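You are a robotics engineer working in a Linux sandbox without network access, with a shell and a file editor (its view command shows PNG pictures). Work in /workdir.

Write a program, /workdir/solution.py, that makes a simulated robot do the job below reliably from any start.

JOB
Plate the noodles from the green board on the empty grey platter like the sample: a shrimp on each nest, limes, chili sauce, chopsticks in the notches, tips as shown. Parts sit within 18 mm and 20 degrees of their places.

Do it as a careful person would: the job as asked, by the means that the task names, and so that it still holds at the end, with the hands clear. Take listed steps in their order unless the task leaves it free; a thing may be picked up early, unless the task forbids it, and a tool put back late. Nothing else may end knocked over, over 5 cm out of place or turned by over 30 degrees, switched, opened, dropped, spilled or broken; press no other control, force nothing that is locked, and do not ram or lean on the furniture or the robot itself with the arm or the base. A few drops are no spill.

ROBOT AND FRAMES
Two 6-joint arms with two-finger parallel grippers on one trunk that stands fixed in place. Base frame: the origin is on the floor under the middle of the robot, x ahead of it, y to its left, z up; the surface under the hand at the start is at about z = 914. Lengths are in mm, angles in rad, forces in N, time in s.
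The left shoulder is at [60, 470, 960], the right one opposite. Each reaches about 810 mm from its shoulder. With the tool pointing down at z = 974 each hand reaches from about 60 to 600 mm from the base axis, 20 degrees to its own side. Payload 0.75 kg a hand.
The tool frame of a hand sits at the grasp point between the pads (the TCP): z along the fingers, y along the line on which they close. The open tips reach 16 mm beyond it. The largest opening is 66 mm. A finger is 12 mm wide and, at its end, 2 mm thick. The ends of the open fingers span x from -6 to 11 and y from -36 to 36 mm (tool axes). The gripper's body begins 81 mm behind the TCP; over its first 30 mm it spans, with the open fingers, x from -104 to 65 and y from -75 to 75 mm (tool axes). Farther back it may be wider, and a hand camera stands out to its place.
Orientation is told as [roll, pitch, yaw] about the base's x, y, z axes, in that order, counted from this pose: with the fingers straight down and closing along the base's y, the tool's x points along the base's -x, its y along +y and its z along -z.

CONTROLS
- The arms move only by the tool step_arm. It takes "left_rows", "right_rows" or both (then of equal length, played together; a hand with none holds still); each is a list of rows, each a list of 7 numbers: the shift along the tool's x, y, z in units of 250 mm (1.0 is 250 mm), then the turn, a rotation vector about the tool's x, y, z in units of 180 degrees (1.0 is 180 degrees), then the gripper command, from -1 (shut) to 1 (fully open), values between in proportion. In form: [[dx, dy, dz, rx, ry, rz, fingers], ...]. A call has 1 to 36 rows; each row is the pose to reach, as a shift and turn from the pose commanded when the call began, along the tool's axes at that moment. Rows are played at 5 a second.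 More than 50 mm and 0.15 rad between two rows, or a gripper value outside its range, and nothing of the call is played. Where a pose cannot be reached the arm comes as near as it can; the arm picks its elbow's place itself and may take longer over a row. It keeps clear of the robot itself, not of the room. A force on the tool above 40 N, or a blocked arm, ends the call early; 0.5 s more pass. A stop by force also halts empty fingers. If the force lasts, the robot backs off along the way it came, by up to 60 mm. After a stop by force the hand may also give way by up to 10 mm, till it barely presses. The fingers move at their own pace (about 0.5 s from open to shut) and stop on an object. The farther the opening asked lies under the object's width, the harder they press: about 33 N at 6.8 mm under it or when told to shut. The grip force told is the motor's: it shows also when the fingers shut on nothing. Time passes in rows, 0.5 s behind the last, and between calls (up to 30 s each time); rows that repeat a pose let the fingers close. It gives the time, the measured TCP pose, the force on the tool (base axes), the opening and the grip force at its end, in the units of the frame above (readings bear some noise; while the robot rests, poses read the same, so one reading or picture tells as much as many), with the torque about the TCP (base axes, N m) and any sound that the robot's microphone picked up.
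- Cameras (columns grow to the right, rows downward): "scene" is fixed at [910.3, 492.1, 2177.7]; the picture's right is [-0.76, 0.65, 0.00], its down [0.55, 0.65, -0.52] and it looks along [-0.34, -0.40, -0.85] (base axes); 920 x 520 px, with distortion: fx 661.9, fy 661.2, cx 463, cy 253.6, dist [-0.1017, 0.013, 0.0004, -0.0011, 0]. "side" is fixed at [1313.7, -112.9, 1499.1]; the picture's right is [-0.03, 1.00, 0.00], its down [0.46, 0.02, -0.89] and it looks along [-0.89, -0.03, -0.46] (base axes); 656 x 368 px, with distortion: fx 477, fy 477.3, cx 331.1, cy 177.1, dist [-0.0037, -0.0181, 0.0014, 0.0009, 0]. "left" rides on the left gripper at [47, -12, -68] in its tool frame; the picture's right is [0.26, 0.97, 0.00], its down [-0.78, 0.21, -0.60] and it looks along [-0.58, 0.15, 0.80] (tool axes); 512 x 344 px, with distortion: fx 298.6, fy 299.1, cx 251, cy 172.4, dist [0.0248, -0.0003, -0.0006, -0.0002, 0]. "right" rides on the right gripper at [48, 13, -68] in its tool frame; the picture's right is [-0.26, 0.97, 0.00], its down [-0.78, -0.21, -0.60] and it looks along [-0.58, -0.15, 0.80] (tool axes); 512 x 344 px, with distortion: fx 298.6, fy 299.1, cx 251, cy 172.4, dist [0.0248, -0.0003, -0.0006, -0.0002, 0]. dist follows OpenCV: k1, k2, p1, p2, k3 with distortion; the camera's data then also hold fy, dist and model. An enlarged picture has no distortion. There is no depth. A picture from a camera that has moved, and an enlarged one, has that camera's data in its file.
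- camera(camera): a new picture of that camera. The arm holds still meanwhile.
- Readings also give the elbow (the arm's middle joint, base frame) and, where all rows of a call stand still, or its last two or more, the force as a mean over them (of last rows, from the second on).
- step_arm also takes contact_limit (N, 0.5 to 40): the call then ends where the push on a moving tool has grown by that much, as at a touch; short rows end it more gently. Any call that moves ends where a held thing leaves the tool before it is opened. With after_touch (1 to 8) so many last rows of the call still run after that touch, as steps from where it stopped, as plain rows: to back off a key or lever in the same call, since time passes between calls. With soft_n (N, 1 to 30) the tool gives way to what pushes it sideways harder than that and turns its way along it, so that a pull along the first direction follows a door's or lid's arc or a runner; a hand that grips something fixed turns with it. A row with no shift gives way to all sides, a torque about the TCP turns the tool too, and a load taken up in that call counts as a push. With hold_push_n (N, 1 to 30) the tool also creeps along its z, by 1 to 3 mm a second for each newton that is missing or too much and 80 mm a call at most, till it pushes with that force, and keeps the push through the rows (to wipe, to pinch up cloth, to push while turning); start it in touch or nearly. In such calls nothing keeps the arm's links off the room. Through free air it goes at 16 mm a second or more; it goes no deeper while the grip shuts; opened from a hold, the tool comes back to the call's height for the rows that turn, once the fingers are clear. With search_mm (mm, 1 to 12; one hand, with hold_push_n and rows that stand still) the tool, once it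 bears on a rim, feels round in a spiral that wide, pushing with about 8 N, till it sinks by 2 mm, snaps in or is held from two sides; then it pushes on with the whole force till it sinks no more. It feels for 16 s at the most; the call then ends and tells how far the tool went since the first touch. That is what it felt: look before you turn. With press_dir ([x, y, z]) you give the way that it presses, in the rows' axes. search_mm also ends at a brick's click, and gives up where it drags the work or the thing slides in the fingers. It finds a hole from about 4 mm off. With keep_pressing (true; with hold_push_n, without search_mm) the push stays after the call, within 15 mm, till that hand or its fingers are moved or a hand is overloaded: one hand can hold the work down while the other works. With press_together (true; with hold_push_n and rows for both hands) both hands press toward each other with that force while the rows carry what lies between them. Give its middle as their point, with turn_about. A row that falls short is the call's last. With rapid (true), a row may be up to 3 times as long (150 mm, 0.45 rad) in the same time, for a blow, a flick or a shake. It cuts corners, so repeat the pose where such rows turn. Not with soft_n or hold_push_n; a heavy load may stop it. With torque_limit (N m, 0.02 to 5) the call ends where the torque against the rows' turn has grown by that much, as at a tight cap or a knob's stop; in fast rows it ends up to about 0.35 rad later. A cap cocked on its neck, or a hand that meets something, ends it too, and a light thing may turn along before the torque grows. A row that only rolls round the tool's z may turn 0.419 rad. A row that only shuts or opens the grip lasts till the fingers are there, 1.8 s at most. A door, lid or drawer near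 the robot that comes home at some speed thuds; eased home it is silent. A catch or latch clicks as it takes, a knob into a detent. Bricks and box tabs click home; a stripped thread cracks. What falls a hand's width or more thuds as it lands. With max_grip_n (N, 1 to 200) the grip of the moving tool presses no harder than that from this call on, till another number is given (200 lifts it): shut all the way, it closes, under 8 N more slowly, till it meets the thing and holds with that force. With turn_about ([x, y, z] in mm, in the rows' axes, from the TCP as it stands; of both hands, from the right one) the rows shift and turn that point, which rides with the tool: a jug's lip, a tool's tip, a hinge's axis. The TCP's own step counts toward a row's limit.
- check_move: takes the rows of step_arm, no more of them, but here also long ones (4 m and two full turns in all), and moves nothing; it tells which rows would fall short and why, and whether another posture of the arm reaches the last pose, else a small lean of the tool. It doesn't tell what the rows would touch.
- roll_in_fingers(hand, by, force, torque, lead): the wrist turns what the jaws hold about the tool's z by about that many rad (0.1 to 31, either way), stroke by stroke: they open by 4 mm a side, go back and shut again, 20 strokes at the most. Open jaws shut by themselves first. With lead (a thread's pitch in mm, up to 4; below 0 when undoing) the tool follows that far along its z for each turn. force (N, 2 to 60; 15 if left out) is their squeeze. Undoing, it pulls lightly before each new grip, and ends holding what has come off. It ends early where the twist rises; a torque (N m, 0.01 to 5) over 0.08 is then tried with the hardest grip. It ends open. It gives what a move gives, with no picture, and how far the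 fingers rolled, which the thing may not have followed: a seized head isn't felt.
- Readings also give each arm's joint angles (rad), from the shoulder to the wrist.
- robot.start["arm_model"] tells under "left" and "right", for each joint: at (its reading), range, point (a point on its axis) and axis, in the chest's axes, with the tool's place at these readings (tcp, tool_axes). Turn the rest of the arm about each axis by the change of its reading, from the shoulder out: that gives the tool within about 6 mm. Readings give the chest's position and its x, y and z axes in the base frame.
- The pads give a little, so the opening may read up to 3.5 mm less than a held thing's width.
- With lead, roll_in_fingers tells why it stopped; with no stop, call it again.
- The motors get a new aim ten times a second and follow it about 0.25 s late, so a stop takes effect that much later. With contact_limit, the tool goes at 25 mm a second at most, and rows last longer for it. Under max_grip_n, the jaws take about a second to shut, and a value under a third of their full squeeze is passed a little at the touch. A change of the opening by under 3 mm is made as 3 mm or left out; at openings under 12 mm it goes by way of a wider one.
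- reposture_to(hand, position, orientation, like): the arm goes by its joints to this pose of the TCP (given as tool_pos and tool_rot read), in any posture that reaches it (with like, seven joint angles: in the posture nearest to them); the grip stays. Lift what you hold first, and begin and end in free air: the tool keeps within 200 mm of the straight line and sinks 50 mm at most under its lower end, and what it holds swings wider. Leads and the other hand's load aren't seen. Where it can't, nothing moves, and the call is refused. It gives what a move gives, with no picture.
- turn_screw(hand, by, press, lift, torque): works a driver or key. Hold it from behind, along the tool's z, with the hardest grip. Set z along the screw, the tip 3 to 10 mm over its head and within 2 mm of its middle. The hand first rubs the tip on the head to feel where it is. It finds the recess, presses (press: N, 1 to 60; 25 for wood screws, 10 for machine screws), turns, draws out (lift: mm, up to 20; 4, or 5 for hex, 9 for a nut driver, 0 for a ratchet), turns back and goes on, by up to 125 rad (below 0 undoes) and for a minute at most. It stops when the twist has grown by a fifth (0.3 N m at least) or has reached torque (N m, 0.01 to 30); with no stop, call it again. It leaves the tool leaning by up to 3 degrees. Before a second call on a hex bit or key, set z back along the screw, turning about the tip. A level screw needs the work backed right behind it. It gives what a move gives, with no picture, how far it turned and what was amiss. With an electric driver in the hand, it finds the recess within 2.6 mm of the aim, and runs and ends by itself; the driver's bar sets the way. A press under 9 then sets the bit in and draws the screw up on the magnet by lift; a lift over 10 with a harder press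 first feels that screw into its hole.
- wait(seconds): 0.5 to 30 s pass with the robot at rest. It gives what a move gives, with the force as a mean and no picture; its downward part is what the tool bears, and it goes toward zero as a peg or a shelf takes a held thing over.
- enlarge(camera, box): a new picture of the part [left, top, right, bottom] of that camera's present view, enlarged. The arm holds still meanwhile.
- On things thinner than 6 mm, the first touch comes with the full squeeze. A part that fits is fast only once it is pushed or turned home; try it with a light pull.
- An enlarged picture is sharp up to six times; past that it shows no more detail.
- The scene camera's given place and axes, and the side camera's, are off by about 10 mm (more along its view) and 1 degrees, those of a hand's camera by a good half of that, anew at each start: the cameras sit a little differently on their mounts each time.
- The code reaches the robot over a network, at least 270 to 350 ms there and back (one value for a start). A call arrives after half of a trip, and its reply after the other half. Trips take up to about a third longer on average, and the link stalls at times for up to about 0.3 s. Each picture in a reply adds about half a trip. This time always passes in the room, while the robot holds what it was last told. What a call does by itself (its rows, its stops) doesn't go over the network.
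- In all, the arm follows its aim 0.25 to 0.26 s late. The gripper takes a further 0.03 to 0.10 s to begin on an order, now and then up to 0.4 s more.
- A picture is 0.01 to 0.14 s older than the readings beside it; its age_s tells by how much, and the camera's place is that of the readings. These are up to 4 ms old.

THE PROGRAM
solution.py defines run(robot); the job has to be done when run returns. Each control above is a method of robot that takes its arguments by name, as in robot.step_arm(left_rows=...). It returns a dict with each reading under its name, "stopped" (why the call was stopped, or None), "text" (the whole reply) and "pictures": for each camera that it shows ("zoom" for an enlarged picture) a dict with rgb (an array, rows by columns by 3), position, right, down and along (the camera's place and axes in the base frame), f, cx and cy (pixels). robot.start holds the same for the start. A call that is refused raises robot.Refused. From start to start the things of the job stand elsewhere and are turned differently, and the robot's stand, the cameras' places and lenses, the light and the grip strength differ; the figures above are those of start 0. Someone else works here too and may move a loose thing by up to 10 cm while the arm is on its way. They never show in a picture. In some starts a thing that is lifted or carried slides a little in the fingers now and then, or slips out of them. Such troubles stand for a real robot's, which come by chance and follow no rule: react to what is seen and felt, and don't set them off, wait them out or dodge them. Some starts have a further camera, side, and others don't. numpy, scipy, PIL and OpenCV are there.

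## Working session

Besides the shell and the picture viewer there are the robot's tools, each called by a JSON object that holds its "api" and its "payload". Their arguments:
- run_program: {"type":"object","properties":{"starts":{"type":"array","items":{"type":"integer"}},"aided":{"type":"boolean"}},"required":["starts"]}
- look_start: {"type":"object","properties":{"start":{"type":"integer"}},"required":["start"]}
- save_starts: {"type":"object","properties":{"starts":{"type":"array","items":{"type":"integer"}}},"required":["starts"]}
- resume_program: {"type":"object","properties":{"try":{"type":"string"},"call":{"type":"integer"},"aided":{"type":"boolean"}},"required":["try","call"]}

Start 0 reads:
t: 0.0
left_tool_pos: [270.8, 102.1, 1124.1]
left_tool_rot: [0.016, 0.007, -0.003]
left_contact_force: [0.1, 0.5, -0.9]
left_ft_torque: [-0.03, 0.0, 0.01]
left_gripper_width: 66.1
left_finger_force: 0.1
left_joint angles: [1.051, 0.288, 0.0, 0.969, 0.0, 1.904, 1.047]
left_elbow: [131.0, 347.0, 1231.0]
right_tool_pos: [263.6, -117.9, 1124.6]
right_tool_rot: [-0.014, 0.007, 0.004]
right_contact_force: [-0.1, -0.4, 0.1]
right_ft_torque: [0.04, 0.03, -0.03]
right_gripper_width: 66.1
right_finger_force: 0.0
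right_joint angles: [1.047, 0.215, 0.0, 1.073, 0.0, 1.869, 1.044]
right_elbow: [120.9, -364.0, 1240.0]
chest position: [0.2, 0.2, 960.0]
chest axes: [[1.0, -0.0002, 0.0], [0.0002, 1.0, 0.0], [0.0, 0.0, 1.0]]
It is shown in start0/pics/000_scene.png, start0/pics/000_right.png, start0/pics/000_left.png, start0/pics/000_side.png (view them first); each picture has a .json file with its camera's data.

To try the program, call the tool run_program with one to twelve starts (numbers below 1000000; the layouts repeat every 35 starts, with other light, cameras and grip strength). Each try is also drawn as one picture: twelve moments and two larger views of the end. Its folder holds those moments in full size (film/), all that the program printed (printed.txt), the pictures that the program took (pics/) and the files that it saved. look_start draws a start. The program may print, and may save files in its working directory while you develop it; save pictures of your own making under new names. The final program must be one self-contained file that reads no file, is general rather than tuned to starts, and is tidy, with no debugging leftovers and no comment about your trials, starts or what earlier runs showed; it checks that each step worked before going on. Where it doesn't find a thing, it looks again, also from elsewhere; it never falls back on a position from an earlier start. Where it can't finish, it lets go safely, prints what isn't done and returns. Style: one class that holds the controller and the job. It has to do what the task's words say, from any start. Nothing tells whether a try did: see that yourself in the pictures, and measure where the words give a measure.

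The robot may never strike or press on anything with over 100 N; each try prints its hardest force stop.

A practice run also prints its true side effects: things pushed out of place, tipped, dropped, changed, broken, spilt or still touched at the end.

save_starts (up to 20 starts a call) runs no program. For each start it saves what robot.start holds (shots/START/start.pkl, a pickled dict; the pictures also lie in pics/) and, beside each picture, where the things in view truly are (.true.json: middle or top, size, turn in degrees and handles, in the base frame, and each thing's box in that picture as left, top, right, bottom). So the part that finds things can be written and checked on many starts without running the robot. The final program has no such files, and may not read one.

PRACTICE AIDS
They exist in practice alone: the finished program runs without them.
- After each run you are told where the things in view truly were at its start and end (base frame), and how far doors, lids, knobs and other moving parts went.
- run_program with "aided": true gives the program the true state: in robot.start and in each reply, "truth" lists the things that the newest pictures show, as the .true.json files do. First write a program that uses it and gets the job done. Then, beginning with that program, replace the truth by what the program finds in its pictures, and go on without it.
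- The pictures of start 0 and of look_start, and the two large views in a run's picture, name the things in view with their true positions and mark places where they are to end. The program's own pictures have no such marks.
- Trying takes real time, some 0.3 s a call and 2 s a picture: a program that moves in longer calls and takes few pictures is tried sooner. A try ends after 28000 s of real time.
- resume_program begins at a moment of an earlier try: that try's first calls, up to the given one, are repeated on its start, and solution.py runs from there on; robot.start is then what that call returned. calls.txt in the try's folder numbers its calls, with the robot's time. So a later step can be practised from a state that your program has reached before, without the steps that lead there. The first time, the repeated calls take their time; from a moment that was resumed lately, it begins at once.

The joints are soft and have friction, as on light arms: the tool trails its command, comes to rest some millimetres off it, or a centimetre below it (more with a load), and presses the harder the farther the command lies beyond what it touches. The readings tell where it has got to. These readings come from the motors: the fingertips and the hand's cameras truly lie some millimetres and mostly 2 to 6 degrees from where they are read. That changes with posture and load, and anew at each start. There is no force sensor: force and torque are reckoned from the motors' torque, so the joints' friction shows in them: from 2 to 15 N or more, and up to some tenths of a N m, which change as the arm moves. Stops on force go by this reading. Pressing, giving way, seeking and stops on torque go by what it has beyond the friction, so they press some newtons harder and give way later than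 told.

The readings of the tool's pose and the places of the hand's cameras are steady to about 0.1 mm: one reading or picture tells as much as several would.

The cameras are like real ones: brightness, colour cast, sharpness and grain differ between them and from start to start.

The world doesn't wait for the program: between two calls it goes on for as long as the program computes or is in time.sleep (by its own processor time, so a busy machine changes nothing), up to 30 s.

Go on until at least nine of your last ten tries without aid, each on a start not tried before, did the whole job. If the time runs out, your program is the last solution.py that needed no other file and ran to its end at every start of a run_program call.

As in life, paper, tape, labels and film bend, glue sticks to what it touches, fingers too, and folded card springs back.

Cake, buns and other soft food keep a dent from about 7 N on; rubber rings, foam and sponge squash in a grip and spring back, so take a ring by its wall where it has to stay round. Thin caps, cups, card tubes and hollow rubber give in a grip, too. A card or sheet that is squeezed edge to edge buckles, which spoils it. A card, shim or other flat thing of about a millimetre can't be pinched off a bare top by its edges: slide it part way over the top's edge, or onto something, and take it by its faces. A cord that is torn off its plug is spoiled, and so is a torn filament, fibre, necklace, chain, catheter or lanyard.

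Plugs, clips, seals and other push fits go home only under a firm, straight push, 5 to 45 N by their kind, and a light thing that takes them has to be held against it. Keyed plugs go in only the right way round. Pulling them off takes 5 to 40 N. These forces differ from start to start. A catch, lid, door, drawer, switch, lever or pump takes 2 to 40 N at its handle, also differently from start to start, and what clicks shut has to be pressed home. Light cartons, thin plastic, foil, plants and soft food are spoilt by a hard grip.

```bash
cd /workdir; ls -laR . | head -50; cat start0/pics/*.json; nproc; free -g; python3 --version
```

```text
.:
total 16
drwxr-xr-x  4 agent agent 4096 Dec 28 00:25 .
drwxr-xr-x 22 root  root  4096 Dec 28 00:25 ..
drwxr-xr-x  2 agent agent 4096 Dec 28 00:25 pics
drwxr-xr-x  3 agent agent 4096 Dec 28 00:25 start0

./pics:
total 8
drwxr-xr-x 2 agent agent 4096 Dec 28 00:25 .
drwxr-xr-x 4 agent agent 4096 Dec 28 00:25 ..

./start0:
total 12
drwxr-xr-x 3 agent agent 4096 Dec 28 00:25 .
drwxr-xr-x 4 agent agent 4096 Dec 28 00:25 ..
drwxr-xr-x 2 agent agent 4096 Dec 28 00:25 pics

./start0/pics:
total 1504
drwxr-xr-x 2 agent agent   4096 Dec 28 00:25 .
drwxr-xr-x 3 agent agent   4096 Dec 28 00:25 ..
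-rw-r--r-- 1 agent agent    275 Jan  1  1970 000_left.json
-rw-r--r-- 1 agent agent 265619 Jan  1  1970 000_left.png
-rw-r--r-- 1 agent agent    276 Jan  1  1970 000_right.json
-rw-r--r-- 1 agent agent 220787 Jan  1  1970 000_right.png
-rw-r--r-- 1 agent agent    273 Jan  1  1970 000_scene.json
-rw-r--r-- 1 agent agent 677834 Jan  1  1970 000_scene.png
-rw-r--r-- 1 agent agent    277 Jan  1  1970 000_side.json
-rw-r--r-- 1 agent agent 344650 Jan  1  1970 000_side.png
{"position": [224.2, 88.5, 1191.7], "right": [-0.2532, 0.9673, 0.0156], "down": [0.7804, 0.1946, 0.5941], "along": [0.5717, 0.1626, -0.8042], "f": 298.6, "cx": 251.0, "cy": 172.4, "fy": 299.1, "dist": [0.0248, -0.0003, -0.0006, -0.0002, 0], "model": "radial", "age_s": 0.022}{"position": [216.4, -103.8, 1192.9], "right": [0.2527, 0.9674, -0.0159], "down": [0.78, -0.194, 0.5949], "along": [0.5725, -0.1628, -0.8036], "f": 298.6, "cx": 251.0, "cy": 172.4, "fy": 299.1, "dist": [0.0248, -0.0003, -0.0006, -0.0002, 0], "model": "radial", "age_s": 0.052}{"position": [910.3, 492.1, 2177.7], "right": [-0.7631, 0.6463, 0.0], "down": [0.5514, 0.651, -0.5216], "along": [-0.3371, -0.3981, -0.8532], "f": 661.9, "cx": 463.0, "cy": 253.6, "fy": 661.2, "dist": [-0.1017, 0.013, 0.0004, -0.0011, 0], "model": "radial", "age_s": 0.043}{"position": [1313.7, -112.9, 1499.1], "right": [-0.0349, 0.9994, 0.0], "down": [0.4555, 0.0159, -0.8901], "along": [-0.8896, -0.0311, -0.4558], "f": 477.0, "cx": 331.1, "cy": 177.1, "fy": 477.3, "dist": [-0.0037, -0.0181, 0.0014, 0.0009, 0], "model": "radial", "age_s": 0.029}2
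               total        used        free      shared  buff/cache   available
Mem:               3           0           3           0           0           3
Swap:              0           0           0
Python 3.13.15
```

View /workdir/start0/pics/000_scene.png

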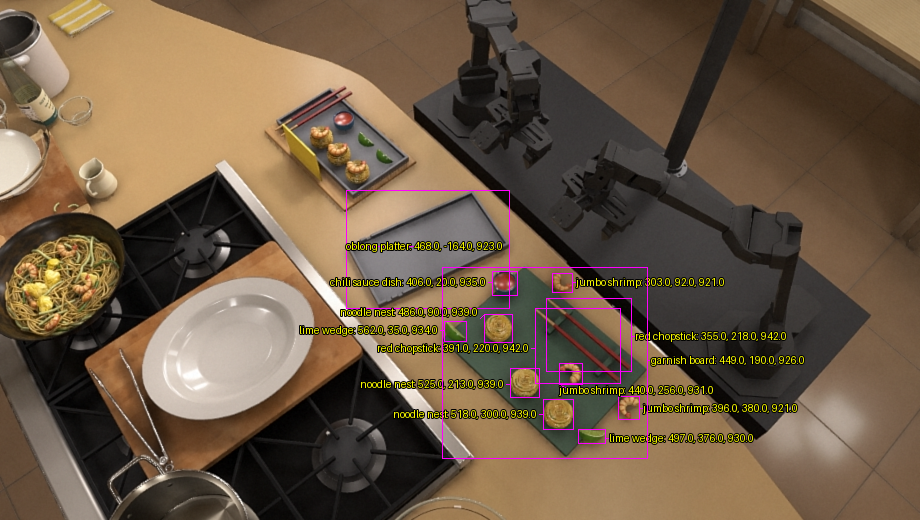

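View /workdir/start0/pics/000_right.png

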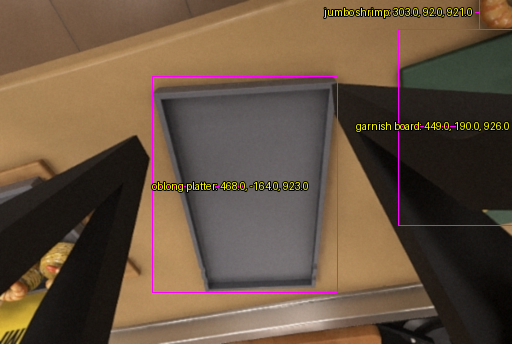

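View /workdir/start0/pics/000_left.png

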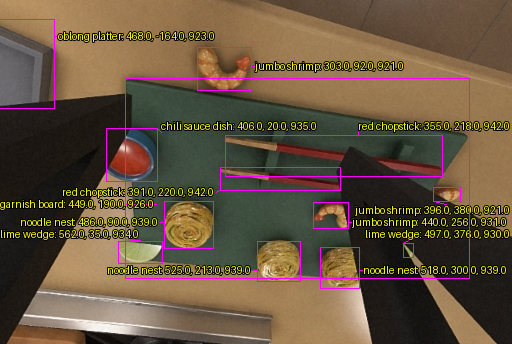

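View /workdir/start0/pics/000_side.png

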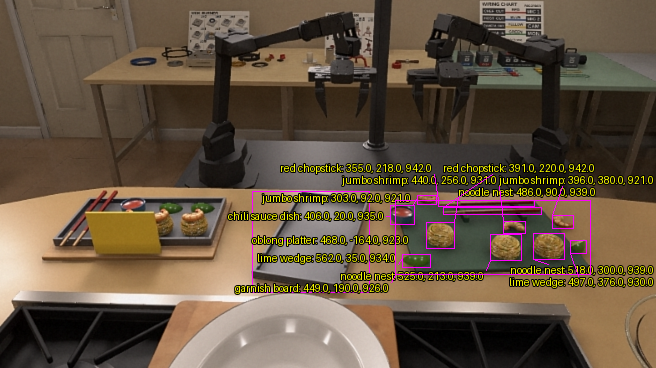

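{"api": "save_starts", "payload": {"starts": [0,1,2,3,4,5,6,7,8,9,10,11,12,13,14,15,16,17,18,19]}}

```text
shots/0: start.pkl, pics/000_scene.true.json, pics/000_right.true.json, pics/000_left.true.json, pics/000_side.true.json
shots/1: start.pkl, pics/000_scene.true.json, pics/000_right.true.json, pics/000_left.true.json, pics/000_side.true.json
shots/2: start.pkl, pics/000_scene.true.json, pics/000_right.true.json, pics/000_left.true.json, pics/000_side.true.json
shots/3: start.pkl, pics/000_scene.true.json, pics/000_right.true.json, pics/000_left.true.json, pics/000_side.true.json
shots/4: start.pkl, pics/000_scene.true.json, pics/000_right.true.json, pics/000_left.true.json, pics/000_side.true.json
shots/5: start.pkl, pics/000_scene.true.json, pics/000_right.true.json, pics/000_left.true.json, pics/000_side.true.json
shots/6: start.pkl, pics/000_scene.true.json, pics/000_right.true.json, pics/000_left.true.json, pics/000_side.true.json
shots/7: start.pkl, pics/000_scene.true.json, pics/000_right.true.json, pics/000_left.true.json, pics/000_side.true.json
shots/8: start.pkl, pics/000_scene.true.json, pics/000_right.true.json, pics/000_left.true.json, pics/000_side.true.json
shots/9: start.pkl, pics/000_scene.true.json, pics/000_right.true.json, pics/000_left.true.json, pics/000_side.true.json
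shots/10: start.pkl, pics/000_scene.true.json, pics/000_right.true.json, pics/000_left.true.json, pics/000_side.true.json
shots/11: start.pkl, pics/000_scene.true.json, pics/000_right.true.json, pics/000_left.true.json, pics/000_side.true.json
shots/12: start.pkl, pics/000_scene.true.json, pics/000_right.true.json, pics/000_left.true.json, pics/000_side.true.json
shots/13: start.pkl, pics/000_scene.true.json, pics/000_right.true.json, pics/000_left.true.json, pics/000_side.true.json
shots/14: start.pkl, pics/000_scene.true.json, pics/000_right.true.json, pics/000_left.true.json, pics/000_side.true.json
shots/15: start.pkl, pics/000_scene.true.json, pics/000_right.true.json, pics/000_left.true.json, pics/000_side.true.json
shots/16: start.pkl, pics/000_scene.true.json, pics/000_right.true.json, pics/000_left.true.json, pics/000_side.true.json
shots/17: start.pkl, pics/000_scene.true.json, pics/000_right.true.json, pics/000_left.true.json, pics/000_side.true.json
shots/18: start.pkl, pics/000_scene.true.json, pics/000_right.true.json, pics/000_left.true.json, pics/000_side.true.json
shots/19: start.pkl, pics/000_scene.true.json, pics/000_right.true.json, pics/000_left.true.json, pics/000_side.true.json
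```

```bash
cd /workdir; ls -la shots/0 shots/0/pics; cat shots/0/pics/000_scene.true.json; echo; python3 -c "
import pickle
d=pickle.load(open('shots/0/start.pkl','rb'))
for k,v in d.items():
    if k=='pictures':
        for c,p in v.items(): print(c,{a:(b if a!='rgb' else (b.shape,b.dtype)) for a,b in p.items()})
    else: print(k,':',v)
"; pip list 2>/dev/null
```

```text
shots/0:
total 3160
drwxr-xr-x  3 agent agent    4096 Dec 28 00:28 .
drwxr-xr-x 22 agent agent    4096 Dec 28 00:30 ..
drwxr-xr-x  2 agent agent    4096 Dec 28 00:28 pics
-rw-r--r--  1 agent agent 3221689 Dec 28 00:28 start.pkl

shots/0/pics:
total 1528
drwxr-xr-x 2 agent agent   4096 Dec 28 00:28 .
drwxr-xr-x 3 agent agent   4096 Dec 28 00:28 ..
-rw-r--r-- 1 agent agent    275 Jan  1  1970 000_left.json
-rw-r--r-- 1 agent agent 264522 Jan  1  1970 000_left.png
-rw-r--r-- 1 agent agent   2249 Jan  1  1970 000_left.true.json
-rw-r--r-- 1 agent agent    276 Jan  1  1970 000_right.json
-rw-r--r-- 1 agent agent 228799 Jan  1  1970 000_right.png
-rw-r--r-- 1 agent agent   1960 Jan  1  1970 000_right.true.json
-rw-r--r-- 1 agent agent    273 Jan  1  1970 000_scene.json
-rw-r--r-- 1 agent agent 687136 Jan  1  1970 000_scene.png
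-rw-r--r-- 1 agent agent   2254 Jan  1  1970 000_scene.true.json
-rw-r--r-- 1 agent agent    277 Jan  1  1970 000_side.json
-rw-r--r-- 1 agent agent 338141 Jan  1  1970 000_side.png
-rw-r--r-- 1 agent agent   2254 Jan  1  1970 000_side.true.json
{"time_s": 0.0, "things": [{"name": "oblong platter", "centre": [468.0, -164.0, 923.0], "size": [320.0, 170.0, 18.0], "yaw": -11.0, "tilt": 0, "foot_top_z": [914.0, 932.0], "box": [346, 190, 509, 308]}, {"name": "noodle nest", "centre": [518.0, 300.0, 939.0], "size": [56.0, 56.0, 30.0], "yaw": -86.0, "tilt": 0, "foot_top_z": [924.0, 954.0], "box": [543, 399, 573, 429]}, {"name": "noodle nest", "centre": [525.0, 213.0, 939.0], "size": [56.0, 56.0, 30.0], "yaw": -86.0, "tilt": 0, "foot_top_z": [924.0, 954.0], "box": [510, 368, 539, 397]}, {"name": "noodle nest", "centre": [486.0, 90.0, 939.0], "size": [56.0, 56.0, 30.0], "yaw": -163.0, "tilt": 0, "foot_top_z": [924.0, 954.0], "box": [484, 314, 512, 342]}, {"name": "jumbo shrimp", "centre": [396.0, 380.0, 921.0], "size": [44.0, 43.0, 14.0], "yaw": 164.0, "tilt": 0, "foot_top_z": [914.0, 928.0], "box": [618, 396, 639, 419]}, {"name": "jumbo shrimp", "centre": [303.0, 92.0, 921.0], "size": [44.0, 43.0, 14.0], "yaw": -119.0, "tilt": 0, "foot_top_z": [914.0, 928.0], "box": [552, 273, 572, 292]}, {"name": "jumbo shrimp", "centre": [440.0, 256.0, 931.0], "size": [44.0, 43.0, 14.0], "yaw": 55.0, "tilt": 0, "foot_top_z": [924.0, 938.0], "box": [559, 363, 582, 384]}, {"name": "lime wedge", "centre": [562.0, 35.0, 934.0], "size": [54.0, 24.0, 21.0], "yaw": -87.0, "tilt": 0, "foot_top_z": [924.0, 945.0], "box": [444, 321, 466, 341]}, {"name": "lime wedge", "centre": [497.0, 376.0, 930.0], "size": [54.0, 24.0, 21.0], "yaw": -40.0, "tilt": 23, "foot_top_z": [910.0, 951.0], "box": [578, 429, 605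, 443]}, {"name": "chili sauce dish", "centre": [406.0, 20.0, 935.0], "size": [52.0, 52.0, 22.0], "yaw": 81.0, "tilt": 0, "foot_top_z": [924.0, 946.0], "box": [492, 271, 517, 295]}, {"name": "red chopstick", "centre": [391.0, 220.0, 942.0], "size": [8.0, 220.0, 8.0], "yaw": -176.0, "tilt": 0, "foot_top_z": [938.0, 946.0], "box": [535, 308, 620, 383]}, {"name": "red chopstick", "centre": [355.0, 218.0, 942.0], "size": [8.0, 220.0, 8.0], "yaw": -176.0, "tilt": 0, "foot_top_z": [938.0, 946.0], "box": [546, 298, 631, 371]}, {"name": "garnish board", "centre": [449.0, 190.0, 926.0], "size": [340.0, 250.0, 24.0], "yaw": -86.0, "tilt": 0, "foot_top_z": [914.0, 938.0], "box": [442, 267, 647, 458]}]}
stopped : None
text : t: 0.0
left_tool_pos: [270.8, 102.1, 1124.1]
left_tool_rot: [0.016, 0.007, -0.003]
left_contact_force: [0.1, 0.5, -0.9]
left_ft_torque: [-0.03, 0.0, 0.01]
left_gripper_width: 66.1
left_finger_force: 0.1
left_joint angles: [1.051, 0.288, 0.0, 0.969, 0.0, 1.904, 1.047]
left_elbow: [131.0, 347.0, 1231.0]
right_tool_pos: [263.6, -117.9, 1124.6]
right_tool_rot: [-0.014, 0.007, 0.004]
right_contact_force: [-0.1, -0.4, 0.1]
right_ft_torque: [0.04, 0.03, -0.03]
right_gripper_width: 66.1
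right_finger_force: 0.0
right_joint angles: [1.047, 0.215, 0.0, 1.073, 0.0, 1.869, 1.044]
right_elbow: [120.9, -364.0, 1240.0]
chest position: [0.2, 0.2, 960.0]
chest axes: [[1.0, -0.0002, 0.0], [0.0002, 1.0, 0.0], [0.0, 0.0, 1.0]]
t : 0.0
left_tool_pos : [270.8, 102.1, 1124.1]
left_tool_rot : [0.016, 0.007, -0.003]
left_contact_force : [0.1, 0.5, -0.9]
left_ft_torque : [-0.03, 0.0, 0.01]
left_gripper_width : 66.1
left_finger_force : 0.1
left_joint angles : [1.051, 0.288, 0.0, 0.969, 0.0, 1.904, 1.047]
left_elbow : [131.0, 347.0, 1231.0]
right_tool_pos : [263.6, -117.9, 1124.6]
right_tool_rot : [-0.014, 0.007, 0.004]
right_contact_force : [-0.1, -0.4, 0.1]
right_ft_torque : [0.04, 0.03, -0.03]
right_gripper_width : 66.1
right_finger_force : 0.0
right_joint angles : [1.047, 0.215, 0.0, 1.073, 0.0, 1.869, 1.044]
right_elbow : [120.9, -364.0, 1240.0]
chest position : [0.2, 0.2, 960.0]
chest axes : [[1.0, -0.0002, 0.0], [0.0002, 1.0, 0.0], [0.0, 0.0, 1.0]]
scene {'position': array([ 910.3,  492.1, 2177.7]), 'right': array([-0.7631,  0.6463,  0.    ]), 'down': array([ 0.5514,  0.651 , -0.5216]), 'along': array([-0.3371, -0.3981, -0.8532]), 'f': 661.9, 'cx': 463.0, 'cy': 253.6, 'fy': 661.2, 'dist': array([-0.1017,  0.013 ,  0.0004, -0.0011,  0.    ]), 'model': 'radial', 'age_s': 0.043, 'rgb': ((520, 920, 3), dtype('uint8'))}
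right {'position': array([ 216.4, -103.8, 1192.9]), 'right': array([ 0.2527,  0.9674, -0.0159]), 'down': array([ 0.78  , -0.194 ,  0.5949]), 'along': array([ 0.5725, -0.1628, -0.8036]), 'f': 298.6, 'cx': 251.0, 'cy': 172.4, 'fy': 299.1, 'dist': array([ 0.0248, -0.0003, -0.0006, -0.0002,  0.    ]), 'model': 'radial', 'age_s': 0.052, 'rgb': ((344, 512, 3), dtype('uint8'))}
left {'position': array([ 224.2,   88.5, 1191.7]), 'right': array([-0.2532,  0.9673,  0.0156]), 'down': array([0.7804, 0.1946, 0.5941]), 'along': array([ 0.5717,  0.1626, -0.8042]), 'f': 298.6, 'cx': 251.0, 'cy': 172.4, 'fy': 299.1, 'dist': array([ 0.0248, -0.0003, -0.0006, -0.0002,  0.    ]), 'model': 'radial', 'age_s': 0.022, 'rgb': ((344, 512, 3), dtype('uint8'))}
side {'position': array([1313.7, -112.9, 1499.1]), 'right': array([-0.0349,  0.9994,  0.    ]), 'down': array([ 0.4555,  0.0159, -0.8901]), 'along': array([-0.8896, -0.0311, -0.4558]), 'f': 477.0, 'cx': 331.1, 'cy': 177.1, 'fy': 477.3, 'dist': array([-0.0037, -0.0181,  0.0014,  0.0009,  0.    ]), 'model': 'radial', 'age_s': 0.029, 'rgb': ((368, 656, 3), dtype('uint8'))}
arm_model : {'left': {'at': [1.05069, 0.28728, 0.0, 0.96831, -0.00035, 1.90328, 1.04667], 'range': [[-3.05433, 3.05433], [-1.81514, 1.22173], [0.0, 0.0], [0.03491, 3.10669], [-3.05433, 3.05433], [-1.8326, 2.19911], [-3.05433, 3.05433]], 'point': [[60.0, 470.0, -48.0], [60.0, 470.0, 0.0], [60.0, 470.0, 0.0], [130.6, 346.7, 270.8], [225.1, 181.7, 332.8], [272.4, 99.2, 363.8], [271.5, 100.7, 259.1]], 'axis': [[0.0, 0.0, -1.0], [0.8678, 0.497, 0.0], [0.0, 0.0, 0.0], [0.8678, 0.497, 0.0], [-0.4725, 0.825, -0.31], [0.8677, 0.4971, 0.0003], [0.0084, -0.0151, 0.9999]], 'slides': [False, False, False, False, False, False, False], 'tcp': [270.8, 102.2, 164.1], 'tool_axes': [[-1.0, 0.0031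, 0.0076], [0.0032, 0.9999, 0.0151], [-0.0076, 0.0151, -0.9999]]}, 'right': {'at': [1.04667, 0.21415, 0.0, 1.07338, -0.00035, 1.86995, 1.04283], 'range': [[-3.05433, 3.05433], [-1.81514, 1.22173], [0.0, 0.0], [0.03491, 3.10669], [-3.05433, 3.05433], [-1.8326, 2.19911], [-3.05433, 3.05433]], 'point': [[60.0, -470.0, -48.1], [60.0, -470.0, 0.0], [60.0, -470.0, 0.0], [121.0, -364.4, 280.5], [217.1, -198.2, 336.4], [265.2, -115.0, 364.3], [264.4, -116.5, 259.6]], 'axis': [[0.0, 0.0, 1.0], [-0.8657, 0.5005, 0.0], [0.0, 0.0, 0.0], [-0.8657, 0.5005, 0.0], [0.4806, 0.8313, 0.2794], [-0.8657, 0.5006, -0.0004], [-0.0077, -0.014, -0.9999]], 'slides': [False, False, False, False, False, False, False], 'tcp': [263.7, -117.8, 164.6], 'tool_axes': [[-1.0, -0.0028, 0.0069], [-0.0029, 0.9999, -0.014], [-0.0069, -0.014, -0.9999]]}}
```

{"api": "save_starts", "payload": {"starts": [20,21,22,23,24,25,26,27,28,29,30,31,32,33,34,35,36,37,38,39]}}

```text
shots/20: start.pkl, pics/000_scene.true.json, pics/000_right.true.json, pics/000_left.true.json, pics/000_side.true.json
shots/21: start.pkl, pics/000_scene.true.json, pics/000_right.true.json, pics/000_left.true.json, pics/000_side.true.json
shots/22: start.pkl, pics/000_scene.true.json, pics/000_right.true.json, pics/000_left.true.json, pics/000_side.true.json
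shots/23: start.pkl, pics/000_scene.true.json, pics/000_right.true.json, pics/000_left.true.json, pics/000_side.true.json
shots/24: start.pkl, pics/000_scene.true.json, pics/000_right.true.json, pics/000_left.true.json, pics/000_side.true.json
shots/25: start.pkl, pics/000_scene.true.json, pics/000_right.true.json, pics/000_left.true.json, pics/000_side.true.json
shots/26: start.pkl, pics/000_scene.true.json, pics/000_right.true.json, pics/000_left.true.json, pics/000_side.true.json
shots/27: start.pkl, pics/000_scene.true.json, pics/000_right.true.json, pics/000_left.true.json, pics/000_side.true.json
shots/28: start.pkl, pics/000_scene.true.json, pics/000_right.true.json, pics/000_left.true.json, pics/000_side.true.json
shots/29: start.pkl, pics/000_scene.true.json, pics/000_right.true.json, pics/000_left.true.json, pics/000_side.true.json
shots/30: start.pkl, pics/000_scene.true.json, pics/000_right.true.json, pics/000_left.true.json, pics/000_side.true.json
shots/31: start.pkl, pics/000_scene.true.json, pics/000_right.true.json, pics/000_left.true.json, pics/000_side.true.json
shots/32: start.pkl, pics/000_scene.true.json, pics/000_right.true.json, pics/000_left.true.json, pics/000_side.true.json
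shots/33: start.pkl, pics/000_scene.true.json, pics/000_right.true.json, pics/000_left.true.json, pics/000_side.true.json
shots/34: start.pkl, pics/000_scene.true.json, pics/000_right.true.json, pics/000_left.true.json, pics/000_side.true.json
shots/35: start.pkl, pics/000_scene.true.json, pics/000_right.true.json, pics/000_left.true.json, pics/000_side.true.json
shots/36: start.pkl, pics/000_scene.true.json, pics/000_right.true.json, pics/000_left.true.json, pics/000_side.true.json
shots/37: start.pkl, pics/000_scene.true.json, pics/000_right.true.json, pics/000_left.true.json, pics/000_side.true.json
shots/38: start.pkl, pics/000_scene.true.json, pics/000_right.true.json, pics/000_left.true.json, pics/000_side.true.json
shots/39: start.pkl, pics/000_scene.true.json, pics/000_right.true.json, pics/000_left.true.json, pics/000_side.true.json
```

```bash
cd /workdir; mkdir -p dev; python3 -c "import numpy, scipy, PIL, cv2; print(numpy.__version__, scipy.__version__, PIL.__version__, cv2.__version__)"; python3 -c "import torch" ; python3 -c "import sklearn"; python3 -c "import matplotlib"; which gcc g++ cc; python3 - <<'E'
import cv2, numpy as np
for g in range(0,36,6):
    ims=[cv2.imread(f'shots/{i}/pics/000_scene.png') for i in range(g,g+6)]
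    for k,im in enumerate(ims): cv2.putText(im,str(g+k),(10,30),0,1,(0,255,0),2)
    cv2.imwrite(f'dev/sc{g}.png',np.vstack([np.hstack(ims[j:j+2]) for j in (0,2,4)]))
E
```

```text
2.3.5 1.16.1 12.3.0 4.12.0Traceback (most recent call last):
  File "<string>", line 1, in <module>
    import torch
ModuleNotFoundError: No module named 'torch'
Traceback (most recent call last):
  File "<string>", line 1, in <module>
    import sklearn
ModuleNotFoundError: No module named 'sklearn'
Traceback (most recent call last):
  File "<string>", line 1, in <module>
    import matplotlib
ModuleNotFoundError: No module named 'matplotlib'
which: no gcc in (/usr/local/sbin:/usr/local/bin:/usr/sbin:/usr/bin:/sbin:/bin)
which: no g++ in (/usr/local/sbin:/usr/local/bin:/usr/sbin:/usr/bin:/sbin:/bin)
which: no cc in (/usr/local/sbin:/usr/local/bin:/usr/sbin:/usr/bin:/sbin:/bin)
```

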